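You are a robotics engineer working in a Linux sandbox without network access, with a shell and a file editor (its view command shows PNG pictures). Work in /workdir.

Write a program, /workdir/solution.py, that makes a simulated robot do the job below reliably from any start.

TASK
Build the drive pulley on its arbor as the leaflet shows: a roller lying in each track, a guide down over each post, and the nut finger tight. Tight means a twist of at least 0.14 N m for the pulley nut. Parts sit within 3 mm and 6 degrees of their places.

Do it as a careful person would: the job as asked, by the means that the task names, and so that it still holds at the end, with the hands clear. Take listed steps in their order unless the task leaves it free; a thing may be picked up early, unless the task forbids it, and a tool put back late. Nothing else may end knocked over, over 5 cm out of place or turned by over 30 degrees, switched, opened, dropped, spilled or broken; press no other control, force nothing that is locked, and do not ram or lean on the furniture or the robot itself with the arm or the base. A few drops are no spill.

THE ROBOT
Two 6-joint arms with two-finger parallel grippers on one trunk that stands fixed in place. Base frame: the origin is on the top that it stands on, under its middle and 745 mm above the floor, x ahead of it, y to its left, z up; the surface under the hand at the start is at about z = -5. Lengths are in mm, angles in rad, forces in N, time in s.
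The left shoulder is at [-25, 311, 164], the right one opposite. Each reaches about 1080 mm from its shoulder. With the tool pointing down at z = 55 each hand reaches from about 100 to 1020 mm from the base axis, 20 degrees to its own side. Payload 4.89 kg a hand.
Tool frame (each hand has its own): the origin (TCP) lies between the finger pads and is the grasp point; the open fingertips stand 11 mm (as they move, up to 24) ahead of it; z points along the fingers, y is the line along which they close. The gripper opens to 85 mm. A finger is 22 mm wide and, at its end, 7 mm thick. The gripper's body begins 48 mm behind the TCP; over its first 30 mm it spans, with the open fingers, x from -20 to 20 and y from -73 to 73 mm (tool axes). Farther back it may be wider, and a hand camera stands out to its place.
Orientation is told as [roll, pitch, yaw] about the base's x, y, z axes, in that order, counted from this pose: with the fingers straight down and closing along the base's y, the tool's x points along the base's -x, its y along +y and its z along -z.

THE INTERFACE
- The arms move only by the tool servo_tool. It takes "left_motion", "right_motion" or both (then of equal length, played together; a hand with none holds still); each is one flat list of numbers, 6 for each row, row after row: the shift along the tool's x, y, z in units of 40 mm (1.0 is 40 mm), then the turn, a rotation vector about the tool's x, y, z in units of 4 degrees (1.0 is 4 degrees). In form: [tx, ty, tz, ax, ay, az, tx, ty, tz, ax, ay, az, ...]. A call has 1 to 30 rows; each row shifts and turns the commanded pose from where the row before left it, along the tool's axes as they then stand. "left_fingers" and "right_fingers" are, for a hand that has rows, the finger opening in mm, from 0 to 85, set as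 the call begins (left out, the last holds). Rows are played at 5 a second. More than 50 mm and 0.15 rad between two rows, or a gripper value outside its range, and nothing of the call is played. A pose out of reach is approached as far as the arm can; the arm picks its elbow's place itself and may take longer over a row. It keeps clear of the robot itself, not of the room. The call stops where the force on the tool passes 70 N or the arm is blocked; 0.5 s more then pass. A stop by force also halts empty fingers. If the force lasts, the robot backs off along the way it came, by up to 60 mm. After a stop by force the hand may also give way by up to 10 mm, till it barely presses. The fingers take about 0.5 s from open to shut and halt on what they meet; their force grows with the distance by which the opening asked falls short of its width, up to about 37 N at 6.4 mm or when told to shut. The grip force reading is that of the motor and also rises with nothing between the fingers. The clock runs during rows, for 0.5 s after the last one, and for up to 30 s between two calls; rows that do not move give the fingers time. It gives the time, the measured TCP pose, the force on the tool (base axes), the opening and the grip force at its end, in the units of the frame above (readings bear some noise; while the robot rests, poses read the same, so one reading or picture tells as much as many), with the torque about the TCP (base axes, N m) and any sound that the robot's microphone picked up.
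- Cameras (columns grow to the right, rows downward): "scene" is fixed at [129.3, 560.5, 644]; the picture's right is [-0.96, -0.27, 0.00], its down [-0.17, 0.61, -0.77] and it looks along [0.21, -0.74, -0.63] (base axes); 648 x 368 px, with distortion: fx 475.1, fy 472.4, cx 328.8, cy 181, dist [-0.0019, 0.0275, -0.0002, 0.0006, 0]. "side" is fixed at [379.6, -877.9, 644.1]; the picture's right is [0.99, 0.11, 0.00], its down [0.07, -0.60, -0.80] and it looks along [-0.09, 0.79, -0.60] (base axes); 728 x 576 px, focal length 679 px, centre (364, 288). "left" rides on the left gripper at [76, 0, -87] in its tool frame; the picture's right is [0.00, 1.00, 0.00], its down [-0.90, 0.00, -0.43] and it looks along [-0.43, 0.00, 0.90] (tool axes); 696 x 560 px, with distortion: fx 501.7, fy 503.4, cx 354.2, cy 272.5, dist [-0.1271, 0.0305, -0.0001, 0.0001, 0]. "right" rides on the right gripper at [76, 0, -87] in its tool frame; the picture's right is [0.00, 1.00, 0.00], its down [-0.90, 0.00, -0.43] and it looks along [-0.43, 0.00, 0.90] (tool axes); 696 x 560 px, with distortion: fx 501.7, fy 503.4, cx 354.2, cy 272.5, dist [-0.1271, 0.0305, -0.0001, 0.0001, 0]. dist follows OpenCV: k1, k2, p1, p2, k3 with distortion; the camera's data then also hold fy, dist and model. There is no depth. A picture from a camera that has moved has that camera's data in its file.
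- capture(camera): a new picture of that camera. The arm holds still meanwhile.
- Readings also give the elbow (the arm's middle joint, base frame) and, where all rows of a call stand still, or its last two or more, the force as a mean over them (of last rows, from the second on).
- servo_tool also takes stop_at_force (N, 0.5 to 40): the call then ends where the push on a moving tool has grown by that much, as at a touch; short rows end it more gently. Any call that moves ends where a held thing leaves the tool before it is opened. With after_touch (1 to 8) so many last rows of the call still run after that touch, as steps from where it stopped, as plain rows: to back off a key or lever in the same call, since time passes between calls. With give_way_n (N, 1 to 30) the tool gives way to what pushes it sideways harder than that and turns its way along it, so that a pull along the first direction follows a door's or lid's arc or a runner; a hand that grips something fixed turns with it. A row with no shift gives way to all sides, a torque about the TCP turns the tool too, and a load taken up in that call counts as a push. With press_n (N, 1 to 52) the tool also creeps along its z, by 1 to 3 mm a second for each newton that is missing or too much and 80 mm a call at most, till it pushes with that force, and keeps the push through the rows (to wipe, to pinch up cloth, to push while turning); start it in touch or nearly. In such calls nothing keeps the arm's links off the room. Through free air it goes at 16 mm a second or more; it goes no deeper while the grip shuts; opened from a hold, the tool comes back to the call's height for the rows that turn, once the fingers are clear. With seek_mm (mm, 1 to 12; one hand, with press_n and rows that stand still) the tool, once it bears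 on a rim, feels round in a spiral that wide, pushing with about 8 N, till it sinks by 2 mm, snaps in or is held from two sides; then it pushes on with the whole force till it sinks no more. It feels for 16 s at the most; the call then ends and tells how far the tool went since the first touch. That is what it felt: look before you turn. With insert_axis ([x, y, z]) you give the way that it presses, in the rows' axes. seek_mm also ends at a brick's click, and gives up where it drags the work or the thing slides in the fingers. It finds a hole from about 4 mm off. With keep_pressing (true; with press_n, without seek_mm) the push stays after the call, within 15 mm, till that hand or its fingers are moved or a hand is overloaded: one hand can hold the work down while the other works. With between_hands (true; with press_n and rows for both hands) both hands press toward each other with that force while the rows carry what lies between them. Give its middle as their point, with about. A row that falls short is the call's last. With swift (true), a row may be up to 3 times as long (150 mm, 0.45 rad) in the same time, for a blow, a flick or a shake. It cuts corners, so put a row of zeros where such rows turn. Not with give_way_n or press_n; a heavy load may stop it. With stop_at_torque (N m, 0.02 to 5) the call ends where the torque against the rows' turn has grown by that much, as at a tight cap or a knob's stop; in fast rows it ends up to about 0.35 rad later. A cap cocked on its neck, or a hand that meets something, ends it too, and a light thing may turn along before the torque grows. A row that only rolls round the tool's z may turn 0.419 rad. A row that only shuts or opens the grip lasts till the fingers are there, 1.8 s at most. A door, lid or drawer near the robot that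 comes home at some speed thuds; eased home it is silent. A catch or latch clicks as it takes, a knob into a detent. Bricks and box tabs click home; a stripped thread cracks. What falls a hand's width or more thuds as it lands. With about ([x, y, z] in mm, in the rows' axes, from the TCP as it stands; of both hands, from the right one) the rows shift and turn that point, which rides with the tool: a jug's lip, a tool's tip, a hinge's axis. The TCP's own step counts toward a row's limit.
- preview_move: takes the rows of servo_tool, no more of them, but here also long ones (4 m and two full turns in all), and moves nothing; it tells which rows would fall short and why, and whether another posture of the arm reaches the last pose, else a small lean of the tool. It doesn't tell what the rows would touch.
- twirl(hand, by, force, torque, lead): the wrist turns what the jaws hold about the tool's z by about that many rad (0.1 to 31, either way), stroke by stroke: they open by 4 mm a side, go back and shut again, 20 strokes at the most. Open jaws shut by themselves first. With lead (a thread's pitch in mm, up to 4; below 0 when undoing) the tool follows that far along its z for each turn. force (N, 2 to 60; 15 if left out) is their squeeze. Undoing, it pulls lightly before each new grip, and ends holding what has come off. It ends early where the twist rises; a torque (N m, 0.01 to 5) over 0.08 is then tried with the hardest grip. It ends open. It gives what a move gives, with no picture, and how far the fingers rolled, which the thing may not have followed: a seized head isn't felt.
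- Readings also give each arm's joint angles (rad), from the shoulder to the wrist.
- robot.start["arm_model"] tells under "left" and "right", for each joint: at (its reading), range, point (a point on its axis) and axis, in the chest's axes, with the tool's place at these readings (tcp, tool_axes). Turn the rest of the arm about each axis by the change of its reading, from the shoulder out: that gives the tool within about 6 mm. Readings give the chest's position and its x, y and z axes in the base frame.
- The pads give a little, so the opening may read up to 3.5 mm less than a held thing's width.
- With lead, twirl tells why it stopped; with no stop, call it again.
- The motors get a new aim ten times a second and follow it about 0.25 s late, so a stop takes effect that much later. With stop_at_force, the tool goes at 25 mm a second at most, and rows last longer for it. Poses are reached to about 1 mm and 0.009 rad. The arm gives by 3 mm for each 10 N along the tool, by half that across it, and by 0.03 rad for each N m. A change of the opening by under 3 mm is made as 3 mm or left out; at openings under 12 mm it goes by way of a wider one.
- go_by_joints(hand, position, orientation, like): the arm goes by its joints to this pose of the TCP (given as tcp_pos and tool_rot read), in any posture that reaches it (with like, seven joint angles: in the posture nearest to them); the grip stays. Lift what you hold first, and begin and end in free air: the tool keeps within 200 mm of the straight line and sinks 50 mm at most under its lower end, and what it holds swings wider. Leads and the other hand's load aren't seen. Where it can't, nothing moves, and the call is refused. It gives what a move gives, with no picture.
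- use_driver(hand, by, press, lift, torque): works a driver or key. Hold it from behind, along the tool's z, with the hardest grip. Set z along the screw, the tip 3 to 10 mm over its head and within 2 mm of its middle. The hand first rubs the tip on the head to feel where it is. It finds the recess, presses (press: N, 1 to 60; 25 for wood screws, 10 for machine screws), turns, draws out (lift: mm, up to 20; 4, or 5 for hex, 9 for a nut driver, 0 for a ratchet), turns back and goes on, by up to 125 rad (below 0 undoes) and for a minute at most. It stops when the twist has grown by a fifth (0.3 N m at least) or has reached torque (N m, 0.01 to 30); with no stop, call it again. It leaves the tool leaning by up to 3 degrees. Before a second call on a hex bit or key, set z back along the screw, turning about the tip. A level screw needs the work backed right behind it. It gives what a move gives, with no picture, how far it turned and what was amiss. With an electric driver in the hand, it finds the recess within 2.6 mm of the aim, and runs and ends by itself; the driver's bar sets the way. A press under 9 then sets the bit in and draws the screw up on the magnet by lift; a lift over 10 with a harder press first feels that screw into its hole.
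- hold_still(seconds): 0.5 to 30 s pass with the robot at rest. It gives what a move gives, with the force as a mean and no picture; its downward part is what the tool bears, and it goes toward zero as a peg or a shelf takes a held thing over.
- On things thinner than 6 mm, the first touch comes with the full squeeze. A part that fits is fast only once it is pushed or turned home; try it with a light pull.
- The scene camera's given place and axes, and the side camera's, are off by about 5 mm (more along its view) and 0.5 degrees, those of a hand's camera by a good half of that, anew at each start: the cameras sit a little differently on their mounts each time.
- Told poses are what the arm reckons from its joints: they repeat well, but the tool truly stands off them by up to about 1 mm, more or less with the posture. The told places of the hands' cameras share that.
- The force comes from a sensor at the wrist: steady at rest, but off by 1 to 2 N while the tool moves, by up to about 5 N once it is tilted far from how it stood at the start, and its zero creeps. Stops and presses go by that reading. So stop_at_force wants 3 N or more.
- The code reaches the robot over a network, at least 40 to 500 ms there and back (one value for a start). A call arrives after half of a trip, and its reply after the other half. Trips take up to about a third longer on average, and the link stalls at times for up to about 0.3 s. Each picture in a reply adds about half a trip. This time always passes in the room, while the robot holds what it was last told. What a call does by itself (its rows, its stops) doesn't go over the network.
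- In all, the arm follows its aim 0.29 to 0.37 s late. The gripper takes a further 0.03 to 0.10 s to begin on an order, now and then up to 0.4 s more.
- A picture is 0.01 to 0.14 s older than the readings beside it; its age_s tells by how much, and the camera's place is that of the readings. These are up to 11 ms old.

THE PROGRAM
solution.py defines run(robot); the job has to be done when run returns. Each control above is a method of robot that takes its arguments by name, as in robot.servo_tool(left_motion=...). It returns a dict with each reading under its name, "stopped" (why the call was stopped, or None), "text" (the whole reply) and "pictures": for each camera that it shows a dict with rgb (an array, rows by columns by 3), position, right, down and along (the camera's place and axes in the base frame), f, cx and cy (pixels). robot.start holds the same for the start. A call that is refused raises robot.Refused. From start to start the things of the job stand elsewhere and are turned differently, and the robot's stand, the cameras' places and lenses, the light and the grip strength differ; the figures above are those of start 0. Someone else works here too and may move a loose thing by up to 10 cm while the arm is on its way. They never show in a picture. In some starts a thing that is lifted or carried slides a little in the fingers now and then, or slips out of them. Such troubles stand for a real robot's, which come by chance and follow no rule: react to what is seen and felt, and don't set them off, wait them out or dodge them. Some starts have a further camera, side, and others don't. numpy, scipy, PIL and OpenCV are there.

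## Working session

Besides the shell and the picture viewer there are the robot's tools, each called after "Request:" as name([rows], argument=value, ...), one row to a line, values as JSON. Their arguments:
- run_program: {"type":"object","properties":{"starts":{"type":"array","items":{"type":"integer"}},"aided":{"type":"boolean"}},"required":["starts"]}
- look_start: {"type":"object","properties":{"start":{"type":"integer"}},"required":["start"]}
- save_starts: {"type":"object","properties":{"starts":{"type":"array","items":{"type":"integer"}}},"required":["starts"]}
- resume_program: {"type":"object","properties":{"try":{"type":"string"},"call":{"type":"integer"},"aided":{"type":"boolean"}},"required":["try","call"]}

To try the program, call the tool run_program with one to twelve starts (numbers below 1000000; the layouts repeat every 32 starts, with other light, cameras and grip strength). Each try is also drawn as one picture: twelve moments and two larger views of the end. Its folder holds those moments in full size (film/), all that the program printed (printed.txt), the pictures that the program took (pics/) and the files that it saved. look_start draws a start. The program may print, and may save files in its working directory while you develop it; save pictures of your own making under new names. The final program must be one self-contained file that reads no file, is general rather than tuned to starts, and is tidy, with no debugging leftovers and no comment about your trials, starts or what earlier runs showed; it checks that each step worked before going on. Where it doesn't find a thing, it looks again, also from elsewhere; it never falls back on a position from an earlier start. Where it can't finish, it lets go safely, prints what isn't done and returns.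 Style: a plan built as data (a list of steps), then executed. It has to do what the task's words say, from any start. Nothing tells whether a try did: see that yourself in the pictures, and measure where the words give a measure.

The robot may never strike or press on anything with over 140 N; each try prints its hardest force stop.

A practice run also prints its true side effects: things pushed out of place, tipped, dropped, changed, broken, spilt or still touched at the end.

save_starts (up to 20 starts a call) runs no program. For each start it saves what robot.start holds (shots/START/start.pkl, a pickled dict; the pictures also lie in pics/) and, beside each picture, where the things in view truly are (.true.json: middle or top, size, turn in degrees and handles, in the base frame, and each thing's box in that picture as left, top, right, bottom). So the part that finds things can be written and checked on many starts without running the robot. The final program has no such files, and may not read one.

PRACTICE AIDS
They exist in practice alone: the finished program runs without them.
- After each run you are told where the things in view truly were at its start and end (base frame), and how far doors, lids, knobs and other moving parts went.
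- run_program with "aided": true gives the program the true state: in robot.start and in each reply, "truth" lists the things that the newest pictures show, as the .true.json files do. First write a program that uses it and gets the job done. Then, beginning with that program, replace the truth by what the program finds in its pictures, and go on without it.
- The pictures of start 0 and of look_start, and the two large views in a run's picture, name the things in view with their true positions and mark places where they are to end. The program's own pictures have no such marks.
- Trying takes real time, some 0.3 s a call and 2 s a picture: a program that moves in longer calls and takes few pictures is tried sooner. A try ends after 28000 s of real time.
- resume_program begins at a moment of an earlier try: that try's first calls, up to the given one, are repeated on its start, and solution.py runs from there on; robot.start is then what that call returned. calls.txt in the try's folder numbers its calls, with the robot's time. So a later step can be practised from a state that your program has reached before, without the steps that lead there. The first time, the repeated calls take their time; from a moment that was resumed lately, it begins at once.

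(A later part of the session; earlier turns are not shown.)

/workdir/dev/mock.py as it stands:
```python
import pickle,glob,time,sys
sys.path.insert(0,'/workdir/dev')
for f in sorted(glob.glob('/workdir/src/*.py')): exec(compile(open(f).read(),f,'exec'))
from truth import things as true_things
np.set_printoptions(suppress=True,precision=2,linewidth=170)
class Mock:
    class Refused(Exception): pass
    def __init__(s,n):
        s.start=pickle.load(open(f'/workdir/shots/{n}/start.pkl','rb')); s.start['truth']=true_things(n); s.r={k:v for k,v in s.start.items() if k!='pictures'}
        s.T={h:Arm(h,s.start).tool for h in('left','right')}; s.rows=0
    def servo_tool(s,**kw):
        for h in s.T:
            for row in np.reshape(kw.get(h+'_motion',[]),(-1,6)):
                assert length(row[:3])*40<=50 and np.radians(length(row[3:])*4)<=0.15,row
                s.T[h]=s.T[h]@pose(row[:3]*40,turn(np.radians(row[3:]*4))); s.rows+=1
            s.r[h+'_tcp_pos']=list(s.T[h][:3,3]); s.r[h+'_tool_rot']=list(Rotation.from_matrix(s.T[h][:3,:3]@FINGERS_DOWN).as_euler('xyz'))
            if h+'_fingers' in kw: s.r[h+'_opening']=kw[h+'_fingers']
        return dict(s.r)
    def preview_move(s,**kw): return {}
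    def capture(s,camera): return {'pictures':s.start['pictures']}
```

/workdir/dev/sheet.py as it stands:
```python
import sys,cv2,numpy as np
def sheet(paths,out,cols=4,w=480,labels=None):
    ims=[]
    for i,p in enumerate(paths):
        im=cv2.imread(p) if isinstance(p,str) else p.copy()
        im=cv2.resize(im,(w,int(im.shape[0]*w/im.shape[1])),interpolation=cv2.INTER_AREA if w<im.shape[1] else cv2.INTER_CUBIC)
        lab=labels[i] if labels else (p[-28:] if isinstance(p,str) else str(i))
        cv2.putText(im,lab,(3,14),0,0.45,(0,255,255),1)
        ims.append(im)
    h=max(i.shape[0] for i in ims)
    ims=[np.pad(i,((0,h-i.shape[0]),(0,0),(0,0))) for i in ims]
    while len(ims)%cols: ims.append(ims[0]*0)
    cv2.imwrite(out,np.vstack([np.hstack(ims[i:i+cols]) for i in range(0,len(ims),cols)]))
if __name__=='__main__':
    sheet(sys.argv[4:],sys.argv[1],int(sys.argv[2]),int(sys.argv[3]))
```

Request:
run_program(starts=[141,142,143,144,145,146,147,148,149,150])

```text
start 141: the program ran to its end; ended at 1208 s after 563 calls; force stops 0; side effects: none; picture: runs/050_start141/film.png
truly, at the start (base frame, mm): black spacer ring middle [442.0, -186.0, 14.0], turned -86.0 degrees; steel bush middle [485.0, -91.0, 12.0], turned 40.0 degrees; pulley half middle [207.0, 139.0, 16.0], turned -163.0 degrees; ramp plate middle [393.0, 139.0, 1.0], turned -95.0 degrees; pulley washer middle [445.0, -236.0, 14.0], turned -86.0 degrees; roller weight middle [252.0, -253.0, 5.0], turned 25.0 degrees; roller weight middle [609.0, -306.0, 5.0], turned 88.0 degrees; roller weight middle [225.0, -80.0, 5.0], turned -161.0 degrees; roller weight middle [142.0, -224.0, 5.0], turned 11.0 degrees; roller weight middle [186.0, -141.0, 5.0],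 turned -20.0 degrees; roller weight middle [371.0, 12.0, 13.0], turned 149.0 degrees; nylon guide middle [217.0, 17.0, 3.0], turned 126.0 degrees; nylon guide middle [264.0, -5.0, 3.0], turned 66.0 degrees; nylon guide middle [207.0, -252.0, 3.0], turned 60.0 degrees; pulley nut middle [424.0, 279.0, 1.0], turned -5.0 degrees; leaflet middle [664.0, 69.0, 127.0], turned -91.0 degrees
truly, at the end (base frame, mm): black spacer ring middle [360.0, -31.0, 26.0], turned 163.0 degrees; steel bush middle [360.0, -30.0, 45.0], turned 50.0 degrees; pulley half middle [360.0, -30.0, 49.0], turned -111.0 degrees; ramp plate middle [360.0, -31.0, 68.0], turned 9.0 degrees; pulley washer middle [359.0, -30.0, 76.0], turned -137.0 degrees; roller weight middle [350.0, -57.0, 51.0], turned -21.0 degrees; roller weight middle [333.0, -34.0, 51.0], turned -81.0 degrees; roller weight middle [371.0, -4.0, 51.0], turned -22.0 degrees; roller weight middle [343.0, -8.0, 51.0], turned -141.0 degrees; roller weight middle [388.0, -26.0, 51.0], turned 98.0 degrees; roller weight middle [378.0, -52.0, 51.0], turned -141.0 degrees; nylon guide middle [366.0, -71.0, 65.0], turned -81.0 degrees; nylon guide middle [321.0, -15.0, 65.0], turned 159.0 degrees; nylon guide middle [392.0, -5.0, 65.0], turned 39.0 degrees; pulley nut middle [360.0, -30.0, 83.0], turned -83.0 degrees; roller board middle [323.0, -228.0, 0.0], turned -82.0 degrees
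The pulley is built.

start 142: the program ran to its end; ended at 1252 s after 596 calls; force stops 0; side effects: none; picture: runs/050_start142/film.png
truly, at the start (base frame, mm): black spacer ring middle [360.0, -84.0, 16.0], turned -83.0 degrees; steel bush middle [200.0, 52.0, 7.0], turned -82.0 degrees; pulley half middle [60.0, 171.0, 18.0], turned 33.0 degrees; ramp plate middle [358.0, 199.0, 2.0], turned -10.0 degrees; pulley washer middle [366.0, -134.0, 15.0], turned -83.0 degrees; roller weight middle [274.0, 75.0, 14.0], turned 41.0 degrees; roller weight middle [471.0, -138.0, 6.0], turned 131.0 degrees; roller weight middle [501.0, -256.0, 6.0], turned 88.0 degrees; roller weight middle [167.0, 9.0, 6.0], turned 157.0 degrees; roller weight middle [402.0, -13.0, 6.0], turned 91.0 degrees; roller weight middle [277.0, -315.0, 6.0], turned -140.0 degrees; nylon guide middle [439.0, 49.0, 5.0], turned -25.0 degrees; nylon guide middle [161.0, 172.0, 5.0], turned -176.0 degrees; nylon guide middle [255.0, 116.0, 5.0], turned -167.0 degrees; pulley nut middle [304.0, 319.0, 2.0], turned 54.0 degrees; leaflet middle [606.0, 159.0, 129.0], turned -80.0 degrees
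truly, at the end (base frame, mm): black spacer ring middle [289.0, 43.0, 28.0], turned -16.0 degrees; steel bush middle [289.0, 43.0, 46.0], turned 24.0 degrees; pulley half middle [289.0, 43.0, 51.0], turned 7.0 degrees; ramp plate middle [289.0, 43.0, 70.0], turned 8.0 degrees; pulley washer middle [288.0, 43.0, 77.0], turned -105.0 degrees; roller weight middle [272.0, 65.0, 52.0], turned -143.0 degrees; roller weight middle [317.0, 47.0, 52.0], turned -83.0 degrees; roller weight middle [278.0, 17.0, 52.0], turned -23.0 degrees; roller weight middle [300.0, 69.0, 52.0], turned 157.0 degrees; roller weight middle [261.0, 40.0, 52.0], turned -83.0 degrees; roller weight middle [306.0, 20.0, 52.0], turned -143.0 degrees; nylon guide middle [322.0, 68.0, 67.0], turned 38.0 degrees; nylon guide middle [250.0, 59.0, 67.0], turned 157.0 degrees; nylon guide middle [294.0, 2.0, 67.0], turned -82.0 degrees; pulley nut middle [288.0, 43.0, 85.0], turned -23.0 degrees; roller board middle [247.0, -154.0, 2.0], turned -83.0 degrees
The pulley is built.

start 143: the program ran to its end; ended at 922 s after 432 calls; force stops 0; side effects: none; picture: runs/050_start143/film.png
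truly, at the start (base frame, mm): black spacer ring middle [344.0, -237.0, 10.0], turned -124.0 degrees; steel bush middle [188.0, -130.0, 8.0], turned -142.0 degrees; pulley half middle [150.0, 160.0, 12.0], turned -102.0 degrees; ramp plate middle [406.0, 132.0, -3.0], turned -65.0 degrees; pulley washer middle [317.0, -279.0, 10.0], turned -124.0 degrees; roller weight middle [432.0, -92.0, 0.0], turned -28.0 degrees; roller weight middle [382.0, -70.0, 0.0], turned 127.0 degrees; roller weight middle [136.0, -50.0, 0.0], turned -83.0 degrees; roller weight middle [268.0, 49.0, 0.0], turned 69.0 degrees; roller weight middle [8.0, -128.0, 0.0], turned -58.0 degrees; roller weight middle [135.0, -268.0, 8.0], turned -168.0 degrees; nylon guide middle [304.0, 237.0, -1.0], turned 33.0 degrees; nylon guide middle [172.0, 6.0, -1.0], turned 22.0 degrees; nylon guide middle [413.0, -27.0, -1.0], turned 119.0 degrees; pulley nut middle [269.0, 144.0, -3.0], turned 149.0 degrees; leaflet middle [620.0, -73.0, 123.0], turned -93.0 degrees
truly, at the end (base frame, mm): black spacer ring middle [282.0, -62.0, 22.0], turned 135.0 degrees; steel bush middle [282.0, -61.0, 41.0], turned -146.0 degrees; pulley half middle [283.0, -61.0, 45.0], turned -167.0 degrees; ramp plate middle [282.0, -62.0, 64.0], turned -47.0 degrees; pulley washer middle [282.0, -61.0, 72.0], turned -6.0 degrees; roller weight middle [310.0, -55.0, 47.0], turned -77.0 degrees; roller weight middle [263.0, -41.0, 46.0], turned -137.0 degrees; roller weight middle [302.0, -82.0, 46.0], turned -136.0 degrees; roller weight middle [291.0, -34.0, 46.0], turned 163.0 degrees; roller weight middle [274.0, -88.0, 47.0], turned 163.0 degrees; roller weight middle [255.0, -67.0, 46.0], turned 104.0 degrees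; nylon guide middle [252.0, -90.0, 61.0], turned -137.0 degrees; nylon guide middle [322.0, -73.0, 61.0], turned -16.0 degrees; nylon guide middle [273.0, -21.0, 61.0], turned 104.0 degrees; pulley nut middle [282.0, -62.0, 79.0], turned 88.0 degrees; roller board middle [143.0, -244.0, -4.0], turned -97.0 degrees
The pulley is built.

start 144: the program ran to its end; ended at 1112 s after 500 calls; force stops 0; side effects: none; picture: runs/050_start144/film.png
truly, at the start (base frame, mm): black spacer ring middle [406.0, -265.0, 16.0], turned -95.0 degrees; steel bush middle [537.0, -353.0, 13.0], turned 50.0 degrees; pulley half middle [205.0, -11.0, 18.0], turned 170.0 degrees; ramp plate middle [468.0, 116.0, 2.0], turned 18.0 degrees; pulley washer middle [402.0, -315.0, 15.0], turned -95.0 degrees; roller weight middle [347.0, -389.0, 5.0], turned -126.0 degrees; roller weight middle [293.0, -342.0, 14.0], turned -106.0 degrees; roller weight middle [221.0, -460.0, 6.0], turned -2.0 degrees; roller weight middle [132.0, -291.0, 6.0], turned 143.0 degrees; roller weight middle [326.0, -127.0, 14.0], turned 133.0 degrees; roller weight middle [385.0, -478.0, 6.0], turned 10.0 degrees; nylon guide middle [340.0, -12.0, 5.0], turned 174.0 degrees; nylon guide middle [261.0, -146.0, 5.0], turned -138.0 degrees; nylon guide middle [186.0, -196.0, 5.0], turned 3.0 degrees; pulley nut middle [203.0, -153.0, 2.0], turned 125.0 degrees; leaflet middle [645.0, -79.0, 129.0], turned -98.0 degrees
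truly, at the end (base frame, mm): black spacer ring middle [364.0, -126.0, 28.0], turned 152.0 degrees; steel bush middle [364.0, -126.0, 46.0], turned 153.0 degrees; pulley half middle [365.0, -125.0, 51.0], turned 115.0 degrees; ramp plate middle [364.0, -125.0, 70.0], turned -4.0 degrees; pulley washer middle [364.0, -125.0, 77.0], turned 5.0 degrees; roller weight middle [337.0, -123.0, 52.0], turned 85.0 degrees; roller weight middle [376.0, -150.0, 52.0], turned -155.0 degrees; roller weight middle [353.0, -100.0, 52.0], turned -154.0 degrees; roller weight middle [392.0, -128.0, 52.0], turned -96.0 degrees; roller weight middle [381.0, -102.0, 52.0], turned 146.0 degrees; roller weight middle [349.0, -148.0, 52.0], turned 145.0 degrees; nylon guide middle [402.0, -107.0, 67.0], turned 26.0 degrees; nylon guide middle [361.0, -166.0, 67.0], turned -95.0 degrees; nylon guide middle [330.0, -101.0, 67.0], turned 145.0 degrees; pulley nut middle [364.0, -125.0, 84.0], turned 141.0 degrees; roller board middle [282.0, -308.0, 2.0], turned -95.0 degrees
The pulley is built.

start 145: the program ran to its end; ended at 1447 s after 643 calls; force stops 0; side effects: none; picture: runs/050_start145/film.png
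truly, at the start (base frame, mm): black spacer ring middle [401.0, -125.0, 12.0], turned -79.0 degrees; steel bush middle [140.0, -131.0, 10.0], turned -46.0 degrees; pulley half middle [186.0, 148.0, 14.0], turned -84.0 degrees; ramp plate middle [365.0, 188.0, -1.0], turned -39.0 degrees; pulley washer middle [410.0, -174.0, 12.0], turned -79.0 degrees; roller weight middle [316.0, -149.0, 11.0], turned -169.0 degrees; roller weight middle [128.0, 21.0, 3.0], turned -88.0 degrees; roller weight middle [460.0, -18.0, 3.0], turned -103.0 degrees; roller weight middle [141.0, -176.0, 3.0], turned 72.0 degrees; roller weight middle [159.0, -318.0, 3.0], turned 141.0 degrees; roller weight middle [250.0, -55.0, 1.0], turned -112.0 degrees; nylon guide middle [367.0, 306.0, 1.0], turned 27.0 degrees; nylon guide middle [244.0, 18.0, 1.0], turned -49.0 degrees; nylon guide middle [486.0, -139.0, 1.0], turned -113.0 degrees; pulley nut middle [115.0, 256.0, -1.0], turned -116.0 degrees; leaflet middle [640.0, 58.0, 125.0], turned -78.0 degrees
truly, at the end (base frame, mm): black spacer ring middle [320.0, 9.0, 24.0], turned -88.0 degrees; steel bush middle [320.0, 9.0, 43.0], turned -52.0 degrees; pulley half middle [320.0, 9.0, 47.0], turned -110.0 degrees; ramp plate middle [320.0, 9.0, 66.0], turned -110.0 degrees; pulley washer middle [320.0, 9.0, 74.0], turned 1.0 degrees; roller weight middle [338.0, -13.0, 49.0], turned -141.0 degrees; roller weight middle [292.0, 4.0, 49.0], turned -81.0 degrees; roller weight middle [311.0, -17.0, 49.0], turned 158.0 degrees; roller weight middle [302.0, 31.0, 49.0], turned 40.0 degrees; roller weight middle [347.0, 13.0, 49.0], turned 100.0 degrees; nylon guide middle [327.0, -32.0, 63.0], turned -80.0 degrees; nylon guide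 middle [352.0, 36.0, 63.0], turned 40.0 degrees; nylon guide middle [281.0, 23.0, 63.0], turned 160.0 degrees; pulley nut middle [320.0, 8.0, 81.0], turned -170.0 degrees; roller board middle [289.0, -190.0, -2.0], turned -80.0 degrees; ring board middle [412.0, -184.0, 2.0], turned -79.0 degrees
The pulley is built.

start 146: the program ran to its end; ended at 994 s after 472 calls; force stops 0; side effects: none; picture: runs/050_start146/film.png
truly, at the start (base frame, mm): black spacer ring middle [415.0, -251.0, 13.0], turned -92.0 degrees; steel bush middle [262.0, -75.0, 11.0], turned -14.0 degrees; pulley half middle [138.0, 4.0, 15.0], turned 179.0 degrees; ramp plate middle [425.0, 182.0, 0.0], turned -59.0 degrees; pulley washer middle [413.0, -301.0, 13.0], turned -92.0 degrees; roller weight middle [255.0, -139.0, 3.0], turned -177.0 degrees; roller weight middle [331.0, -71.0, 11.0], turned 179.0 degrees; roller weight middle [422.0, -90.0, 11.0], turned -159.0 degrees; roller weight middle [199.0, -215.0, 3.0], turned -146.0 degrees; roller weight middle [491.0, -206.0, 3.0], turned -125.0 degrees; roller weight middle [264.0, -468.0, 3.0], turned -40.0 degrees; nylon guide middle [199.0, -168.0, 2.0], turned 108.0 degrees; nylon guide middle [251.0, 89.0, 2.0], turned 140.0 degrees; nylon guide middle [427.0, -169.0, 2.0], turned -151.0 degrees; pulley nut middle [297.0, -12.0, -1.0], turned -44.0 degrees; leaflet middle [691.0, -167.0, 126.0], turned -92.0 degrees
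truly, at the end (base frame, mm): black spacer ring middle [370.0, -95.0, 25.0], turned 72.0 degrees; steel bush middle [371.0, -95.0, 44.0], turned -19.0 degrees; pulley half middle [371.0, -94.0, 48.0], turned -167.0 degrees; ramp plate middle [370.0, -95.0, 67.0], turned -167.0 degrees; pulley washer middle [371.0, -94.0, 75.0], turned -33.0 degrees; roller weight middle [390.0, -115.0, 49.0], turned -137.0 degrees; roller weight middle [399.0, -88.0, 49.0], turned 103.0 degrees; roller weight middle [352.0, -74.0, 49.0], turned 44.0 degrees; roller weight middle [363.0, -121.0, 49.0], turned 163.0 degrees; roller weight middle [344.0, -100.0, 49.0], turned 103.0 degrees; roller weight middle [379.0, -68.0, 49.0], turned -18.0 degrees; nylon guide middle [340.0, -123.0, 64.0], turned -137.0 degrees; nylon guide middle [361.0, -54.0, 64.0], turned 103.0 degrees; nylon guide middle [410.0, -107.0, 64.0], turned -17.0 degrees; pulley nut middle [370.0, -95.0, 82.0], turned -78.0 degrees; roller board middle [299.0, -283.0, -1.0], turned -92.0 degrees
The pulley is built.

start 147: the program ran to its end; ended at 1173 s after 528 calls; force stops 0; side effects: none; picture: runs/050_start147/film.png
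truly, at the start (base frame, mm): black spacer ring middle [411.0, -159.0, 10.0], turned -106.0 degrees; steel bush middle [268.0, -163.0, 16.0], turned 5.0 degrees; pulley half middle [207.0, 239.0, 12.0], turned -83.0 degrees; ramp plate middle [415.0, 30.0, -3.0], turned -35.0 degrees; pulley washer middle [397.0, -207.0, 10.0], turned -106.0 degrees; roller weight middle [408.0, -397.0, 1.0], turned -48.0 degrees; roller weight middle [33.0, -174.0, 1.0], turned -171.0 degrees; roller weight middle [343.0, -404.0, 1.0], turned 150.0 degrees; roller weight middle [156.0, -301.0, 9.0], turned -103.0 degrees; roller weight middle [116.0, -9.0, 1.0], turned 5.0 degrees; roller weight middle [190.0, -29.0, 1.0], turned 69.0 degrees; nylon guide middle [99.0, 102.0, -1.0], turned -142.0 degrees; nylon guide middle [320.0, 82.0, -1.0], turned -41.0 degrees; nylon guide middle [191.0, -357.0, -1.0], turned 125.0 degrees; pulley nut middle [69.0, 49.0, -3.0], turned -77.0 degrees; leaflet middle [592.0, -125.0, 123.0], turned -101.0 degrees
truly, at the end (base frame, mm): black spacer ring middle [297.0, -48.0, 22.0], turned -87.0 degrees; steel bush middle [298.0, -48.0, 41.0], turned 12.0 degrees; pulley half middle [298.0, -48.0, 45.0], turned -114.0 degrees; ramp plate middle [297.0, -48.0, 64.0], turned -114.0 degrees; pulley washer middle [297.0, -48.0, 72.0], turned -95.0 degrees; roller weight middle [270.0, -51.0, 47.0], turned 97.0 degrees; roller weight middle [314.0, -70.0, 47.0], turned 36.0 degrees; roller weight middle [287.0, -73.0, 47.0], turned 153.0 degrees; roller weight middle [325.0, -45.0, 47.0], turned 96.0 degrees; roller weight middle [309.0, -22.0, 47.0], turned -23.0 degrees; roller weight middle [281.0, -24.0, 47.0], turned 35.0 degrees; nylon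 guide middle [302.0, -90.0, 61.0], turned -84.0 degrees; nylon guide middle [260.0, -31.0, 61.0], turned 156.0 degrees; nylon guide middle [332.0, -23.0, 61.0], turned 36.0 degrees; pulley nut middle [297.0, -48.0, 79.0], turned 156.0 degrees; roller board middle [204.0, -226.0, -3.0], turned -99.0 degrees
The pulley is built.

start 148: the program ran to its end; ended at 1370 s after 633 calls; force stops 0; side effects: none; picture: runs/050_start148/film.png
truly, at the start (base frame, mm): black spacer ring middle [334.0, -358.0, 11.0], turned -101.0 degrees; steel bush middle [264.0, -391.0, 8.0], turned -54.0 degrees; pulley half middle [238.0, 21.0, 13.0], turned -178.0 degrees; ramp plate middle [461.0, -47.0, -2.0], turned -106.0 degrees; pulley washer middle [325.0, -407.0, 11.0], turned -101.0 degrees; roller weight middle [215.0, -173.0, 1.0], turned 157.0 degrees; roller weight middle [398.0, -284.0, 1.0], turned 150.0 degrees; roller weight middle [126.0, -328.0, 1.0], turned 63.0 degrees; roller weight middle [232.0, -277.0, 1.0], turned -62.0 degrees; roller weight middle [205.0, -233.0, 1.0], turned -162.0 degrees; roller weight middle [321.0, -556.0, 1.0], turned -12.0 degrees; nylon guide middle [357.0, -22.0, 0.0], turned -36.0 degrees; nylon guide middle [82.0, -125.0, 0.0], turned -75.0 degrees; nylon guide middle [164.0, -61.0, 0.0], turned -13.0 degrees; pulley nut middle [152.0, -217.0, -3.0], turned 19.0 degrees; leaflet middle [549.0, -366.0, 124.0], turned -97.0 degrees
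truly, at the end (base frame, mm): black spacer ring middle [305.0, -215.0, 23.0], turned 11.0 degrees; steel bush middle [305.0, -215.0, 42.0], turned 116.0 degrees; pulley half middle [305.0, -216.0, 46.0], turned -162.0 degrees; ramp plate middle [305.0, -215.0, 65.0], turned 78.0 degrees; pulley washer middle [306.0, -215.0, 72.0], turned -46.0 degrees; roller weight middle [285.0, -197.0, 47.0], turned 48.0 degrees; roller weight middle [326.0, -234.0, 47.0], turned -131.0 degrees; roller weight middle [311.0, -189.0, 47.0], turned -12.0 degrees; roller weight middle [299.0, -243.0, 47.0], turned 167.0 degrees; roller weight middle [279.0, -224.0, 47.0], turned 108.0 degrees; roller weight middle [332.0, -207.0, 47.0], turned 109.0 degrees; nylon guide middle [292.0, -176.0, 62.0], turned 108.0 degrees; nylon guide middle [277.0, -247.0, 62.0], turned -132.0 degrees; nylon guide middle [345.0, -224.0, 62.0], turned -13.0 degrees; pulley nut middle [305.0, -215.0, 80.0], turned 17.0 degrees; ring board middle [322.0, -417.0, 0.0], turned -102.0 degrees
The pulley is built.

start 149: the program ran to its end; ended at 920 s after 394 calls; force stops 0; side effects: none; picture: runs/050_start149/film.png
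truly, at the start (base frame, mm): black spacer ring middle [485.0, -209.0, 15.0], turned -44.0 degrees; steel bush middle [364.0, -65.0, 12.0], turned 99.0 degrees; pulley half middle [159.0, -37.0, 17.0], turned -142.0 degrees; ramp plate middle [278.0, 37.0, 1.0], turned 21.0 degrees; pulley washer middle [521.0, -244.0, 14.0], turned -44.0 degrees; roller weight middle [439.0, -444.0, 5.0], turned 126.0 degrees; roller weight middle [239.0, -35.0, 5.0], turned -129.0 degrees; roller weight middle [260.0, -203.0, 5.0], turned 68.0 degrees; roller weight middle [445.0, -56.0, 5.0], turned -135.0 degrees; roller weight middle [220.0, -128.0, 5.0], turned 65.0 degrees; roller weight middle [435.0, -224.0, 5.0], turned 38.0 degrees; nylon guide middle [224.0, 150.0, 4.0], turned 90.0 degrees; nylon guide middle [212.0, -354.0, 4.0], turned -38.0 degrees; nylon guide middle [507.0, -53.0, 4.0], turned 132.0 degrees; pulley nut middle [428.0, 50.0, 1.0], turned 68.0 degrees; leaflet middle [558.0, 102.0, 128.0], turned -53.0 degrees
truly, at the end (base frame, mm): black spacer ring middle [328.0, -127.0, 27.0], turned -92.0 degrees; steel bush middle [328.0, -127.0, 45.0], turned 81.0 degrees; pulley half middle [328.0, -127.0, 50.0], turned -171.0 degrees; ramp plate middle [329.0, -127.0, 69.0], turned 70.0 degrees; pulley washer middle [328.0, -127.0, 76.0], turned -21.0 degrees; roller weight middle [355.0, -122.0, 51.0], turned 100.0 degrees; roller weight middle [339.0, -101.0, 51.0], turned -20.0 degrees; roller weight middle [310.0, -105.0, 51.0], turned -140.0 degrees; roller weight middle [318.0, -153.0, 51.0], turned -21.0 degrees; roller weight middle [301.0, -131.0, 51.0], turned 99.0 degrees; roller weight middle [346.0, -148.0, 51.0], turned 40.0 degrees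; nylon guide middle [322.0, -86.0, 66.0], turned 100.0 degrees; nylon guide middle [296.0, -153.0, 66.0], turned -139.0 degrees; nylon guide middle [367.0, -141.0, 66.0], turned -21.0 degrees; pulley nut middle [328.0, -127.0, 83.0], turned 36.0 degrees; roller board middle [399.0, -315.0, 1.0], turned -51.0 degrees
The pulley is built.

start 150: the program ran to its end; ended at 972 s after 446 calls; force stops 0; side effects: none; picture: runs/050_start150/film.png
truly, at the start (base frame, mm): black spacer ring middle [439.0, -34.0, 17.0], turned -129.0 degrees; steel bush middle [273.0, 15.0, 23.0], turned 86.0 degrees; pulley half middle [230.0, 262.0, 19.0], turned -180.0 degrees; ramp plate middle [452.0, 216.0, 4.0], turned -23.0 degrees; pulley washer middle [408.0, -73.0, 17.0], turned -129.0 degrees; roller weight middle [329.0, 231.0, 8.0], turned 52.0 degrees; roller weight middle [121.0, 40.0, 8.0], turned -97.0 degrees; roller weight middle [193.0, 73.0, 8.0], turned 115.0 degrees; roller weight middle [496.0, 105.0, 8.0], turned -68.0 degrees; roller weight middle [285.0, -288.0, 8.0], turned -158.0 degrees; roller weight middle [323.0, -212.0, 8.0], turned 45.0 degrees; nylon guide middle [245.0, 128.0, 6.0], turned 97.0 degrees; nylon guide middle [134.0, 115.0, 6.0], turned 85.0 degrees; nylon guide middle [174.0, 170.0, 6.0], turned -109.0 degrees; pulley nut middle [418.0, 373.0, 4.0], turned 87.0 degrees; leaflet middle [643.0, 66.0, 131.0], turned -104.0 degrees
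truly, at the end (base frame, mm): black spacer ring middle [335.0, 105.0, 29.0], turned -39.0 degrees; steel bush middle [335.0, 104.0, 48.0], turned 75.0 degrees; pulley half middle [335.0, 105.0, 52.0], turned -160.0 degrees; ramp plate middle [335.0, 104.0, 72.0], turned -40.0 degrees; pulley washer middle [335.0, 104.0, 79.0], turned -124.0 degrees; roller weight middle [330.0, 77.0, 54.0], turned 172.0 degrees; roller weight middle [362.0, 114.0, 54.0], turned -70.0 degrees; roller weight middle [357.0, 85.0, 54.0], turned 50.0 degrees; roller weight middle [309.0, 95.0, 54.0], turned -70.0 degrees; roller weight middle [314.0, 123.0, 54.0], turned 49.0 degrees; roller weight middle [340.0, 132.0, 54.0], turned 170.0 degrees; nylon guide middle [321.0, 143.0, 68.0], turned 110.0 degrees; nylon guide middle [308.0, 72.0, 68.0], turned -129.0 degrees; nylon guide middle [376.0, 97.0, 68.0], turned -10.0 degrees; pulley nut middle [335.0, 104.0, 86.0], turned 34.0 degrees; roller board middle [237.0, -60.0, 4.0], turned -100.0 degrees
The pulley is built.
```

View /workdir/runs/050_start145/film.png

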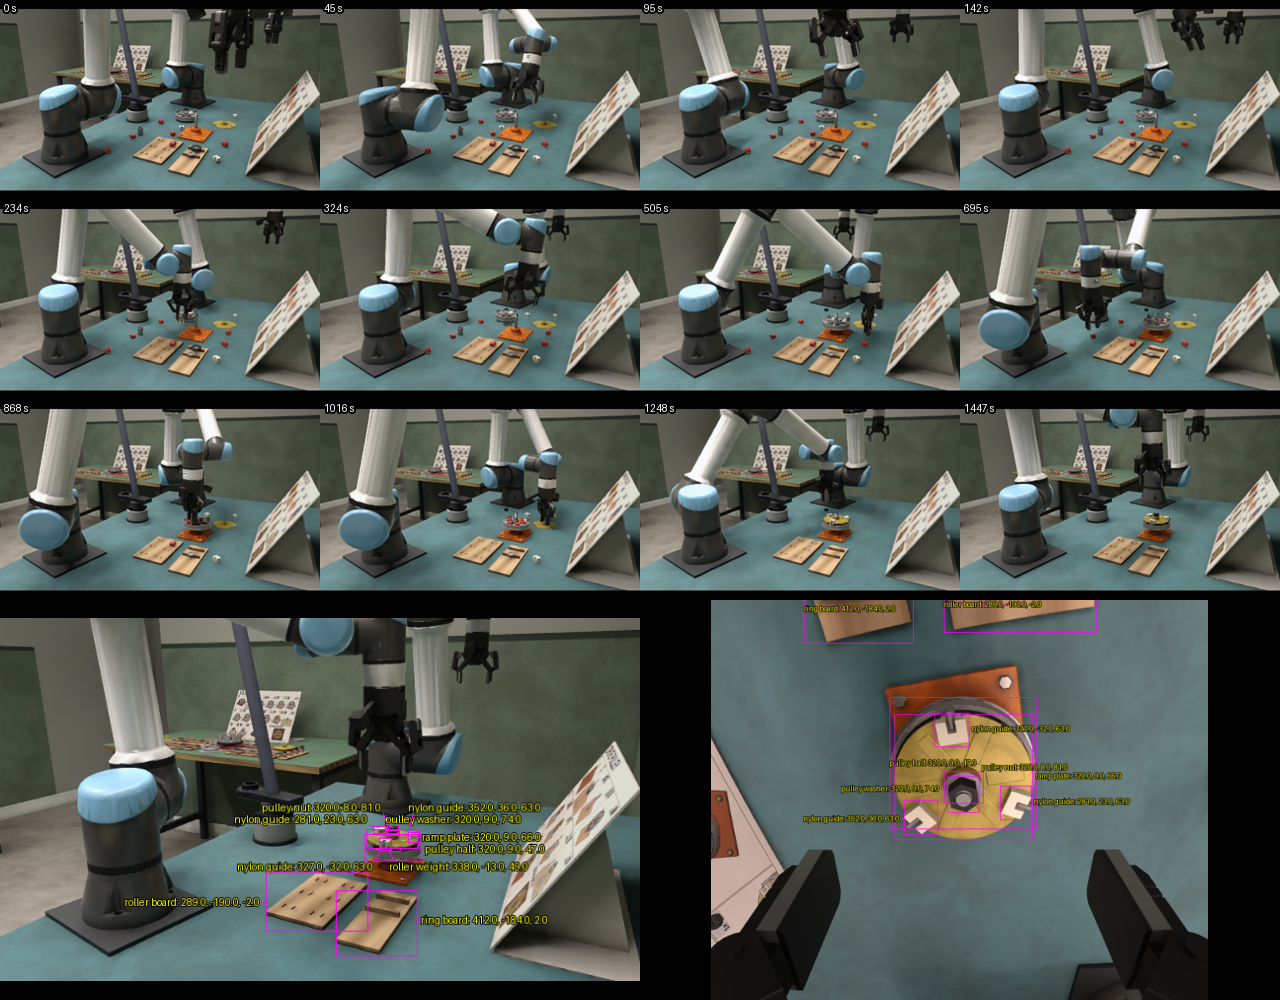

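```bash
cd /workdir; ls runs/050_start145; ls runs/050_start145/pics | wc -l; ls runs/050_start145/pics | grep png | tr '\n' ' ' | cut -c1-3000; cat dev/pv.py; tail -5 runs/050_start145/calls.txt | cut -c1-300
```

```text
calls.txt
film
film.png
pics
printed.txt
solution.py
304
000_left.png 000_right.png 000_scene.png 000_side.png 006_right.png 012_right.png 016_right.png 025_left.png 029_left.png 032_left.png 036_left.png 039_left.png 047_right.png 050_right.png 054_right.png 058_right.png 061_right.png 065_right.png 069_right.png 072_right.png 076_right.png 082_right.png 095_right.png 099_right.png 103_right.png 107_right.png 116_right.png 124_right.png 128_right.png 139_right.png 147_right.png 151_right.png 154_right.png 158_right.png 161_right.png 170_right.png 178_right.png 181_right.png 184_right.png 188_right.png 191_right.png 194_right.png 198_right.png 207_right.png 216_right.png 220_right.png 223_right.png 232_right.png 239_right.png 244_right.png 247_right.png 256_right.png 269_right.png 272_right.png 275_right.png 288_right.png 291_right.png 294_right.png 298_right.png 301_right.png 304_right.png 307_right.png 316_right.png 323_right.png 326_right.png 330_right.png 333_right.png 337_right.png 344_left.png 353_left.png 358_left.png 362_left.png 365_left.png 368_left.png 371_left.png 374_left.png 377_left.png 380_left.png 389_left.png 394_left.png 397_left.png 400_left.png 403_left.png 407_left.png 410_left.png 413_left.png 416_left.png 424_left.png 430_left.png 433_left.png 436_left.png 439_left.png 442_left.png 445_left.png 448_left.png 452_left.png 455_left.png 458_left.png 461_left.png 464_left.png 472_left.png 478_left.png 481_left.png 484_left.png 487_left.png 490_left.png 493_left.png 496_left.png 499_left.png 508_left.png 513_left.png 516_left.png 519_left.png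 522_left.png 525_left.png 528_left.png 532_left.png 535_left.png 543_left.png 548_left.png 549_left.png 550_left.png 551_left.png 552_left.png 553_left.png 554_left.png 557_left.png 560_left.png 569_left.png 575_left.png 576_left.png 579_left.png 582_left.png 590_left.png 600_left.png 603_left.png 606_left.png 614_left.png 624_left.png 627_left.png 630_left.png 638_left.png 647_left.png 651_left.png 654_left.png 662_left.png 669_left.png 672_left.png 679_right.png 687_right.png 699_right.png 702_right.png 
# pv.py RUN cols w i j k: the i-th pictures of a clean run
from data import *
F=sorted(glob.glob('/workdir/runs/%s/pics/*.png'%sys.argv[1]),key=lambda f:int(f.split('/')[-1].split('_')[0]))
I=[int(x) for x in sys.argv[4:]]
sheet([cv2.imread(F[i]) for i in I],'/tmp/a.png',int(sys.argv[2]),int(sys.argv[3]),['%d %s'%(i,F[i].split('/')[-1]) for i in I])
639 1443.6 s servo_tool
640 1443.9 s capture
641 1444.8 s preview_move
642 1446.7 s servo_tool
643 1447.0 s capture
```

```bash
cd /workdir/dev; ./py -c "
from data import *
names=['548_left','551_left','554_left','557_left','560_left','569_left','575_left','576_left','579_left','513_left','516_left','519_left']
names=sorted(names)
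sheet([cv2.imread('/workdir/runs/050_start145/pics/%s.png'%n) for n in names],'/tmp/a.png',4,400,names)
"
```

```text
(no output)
```

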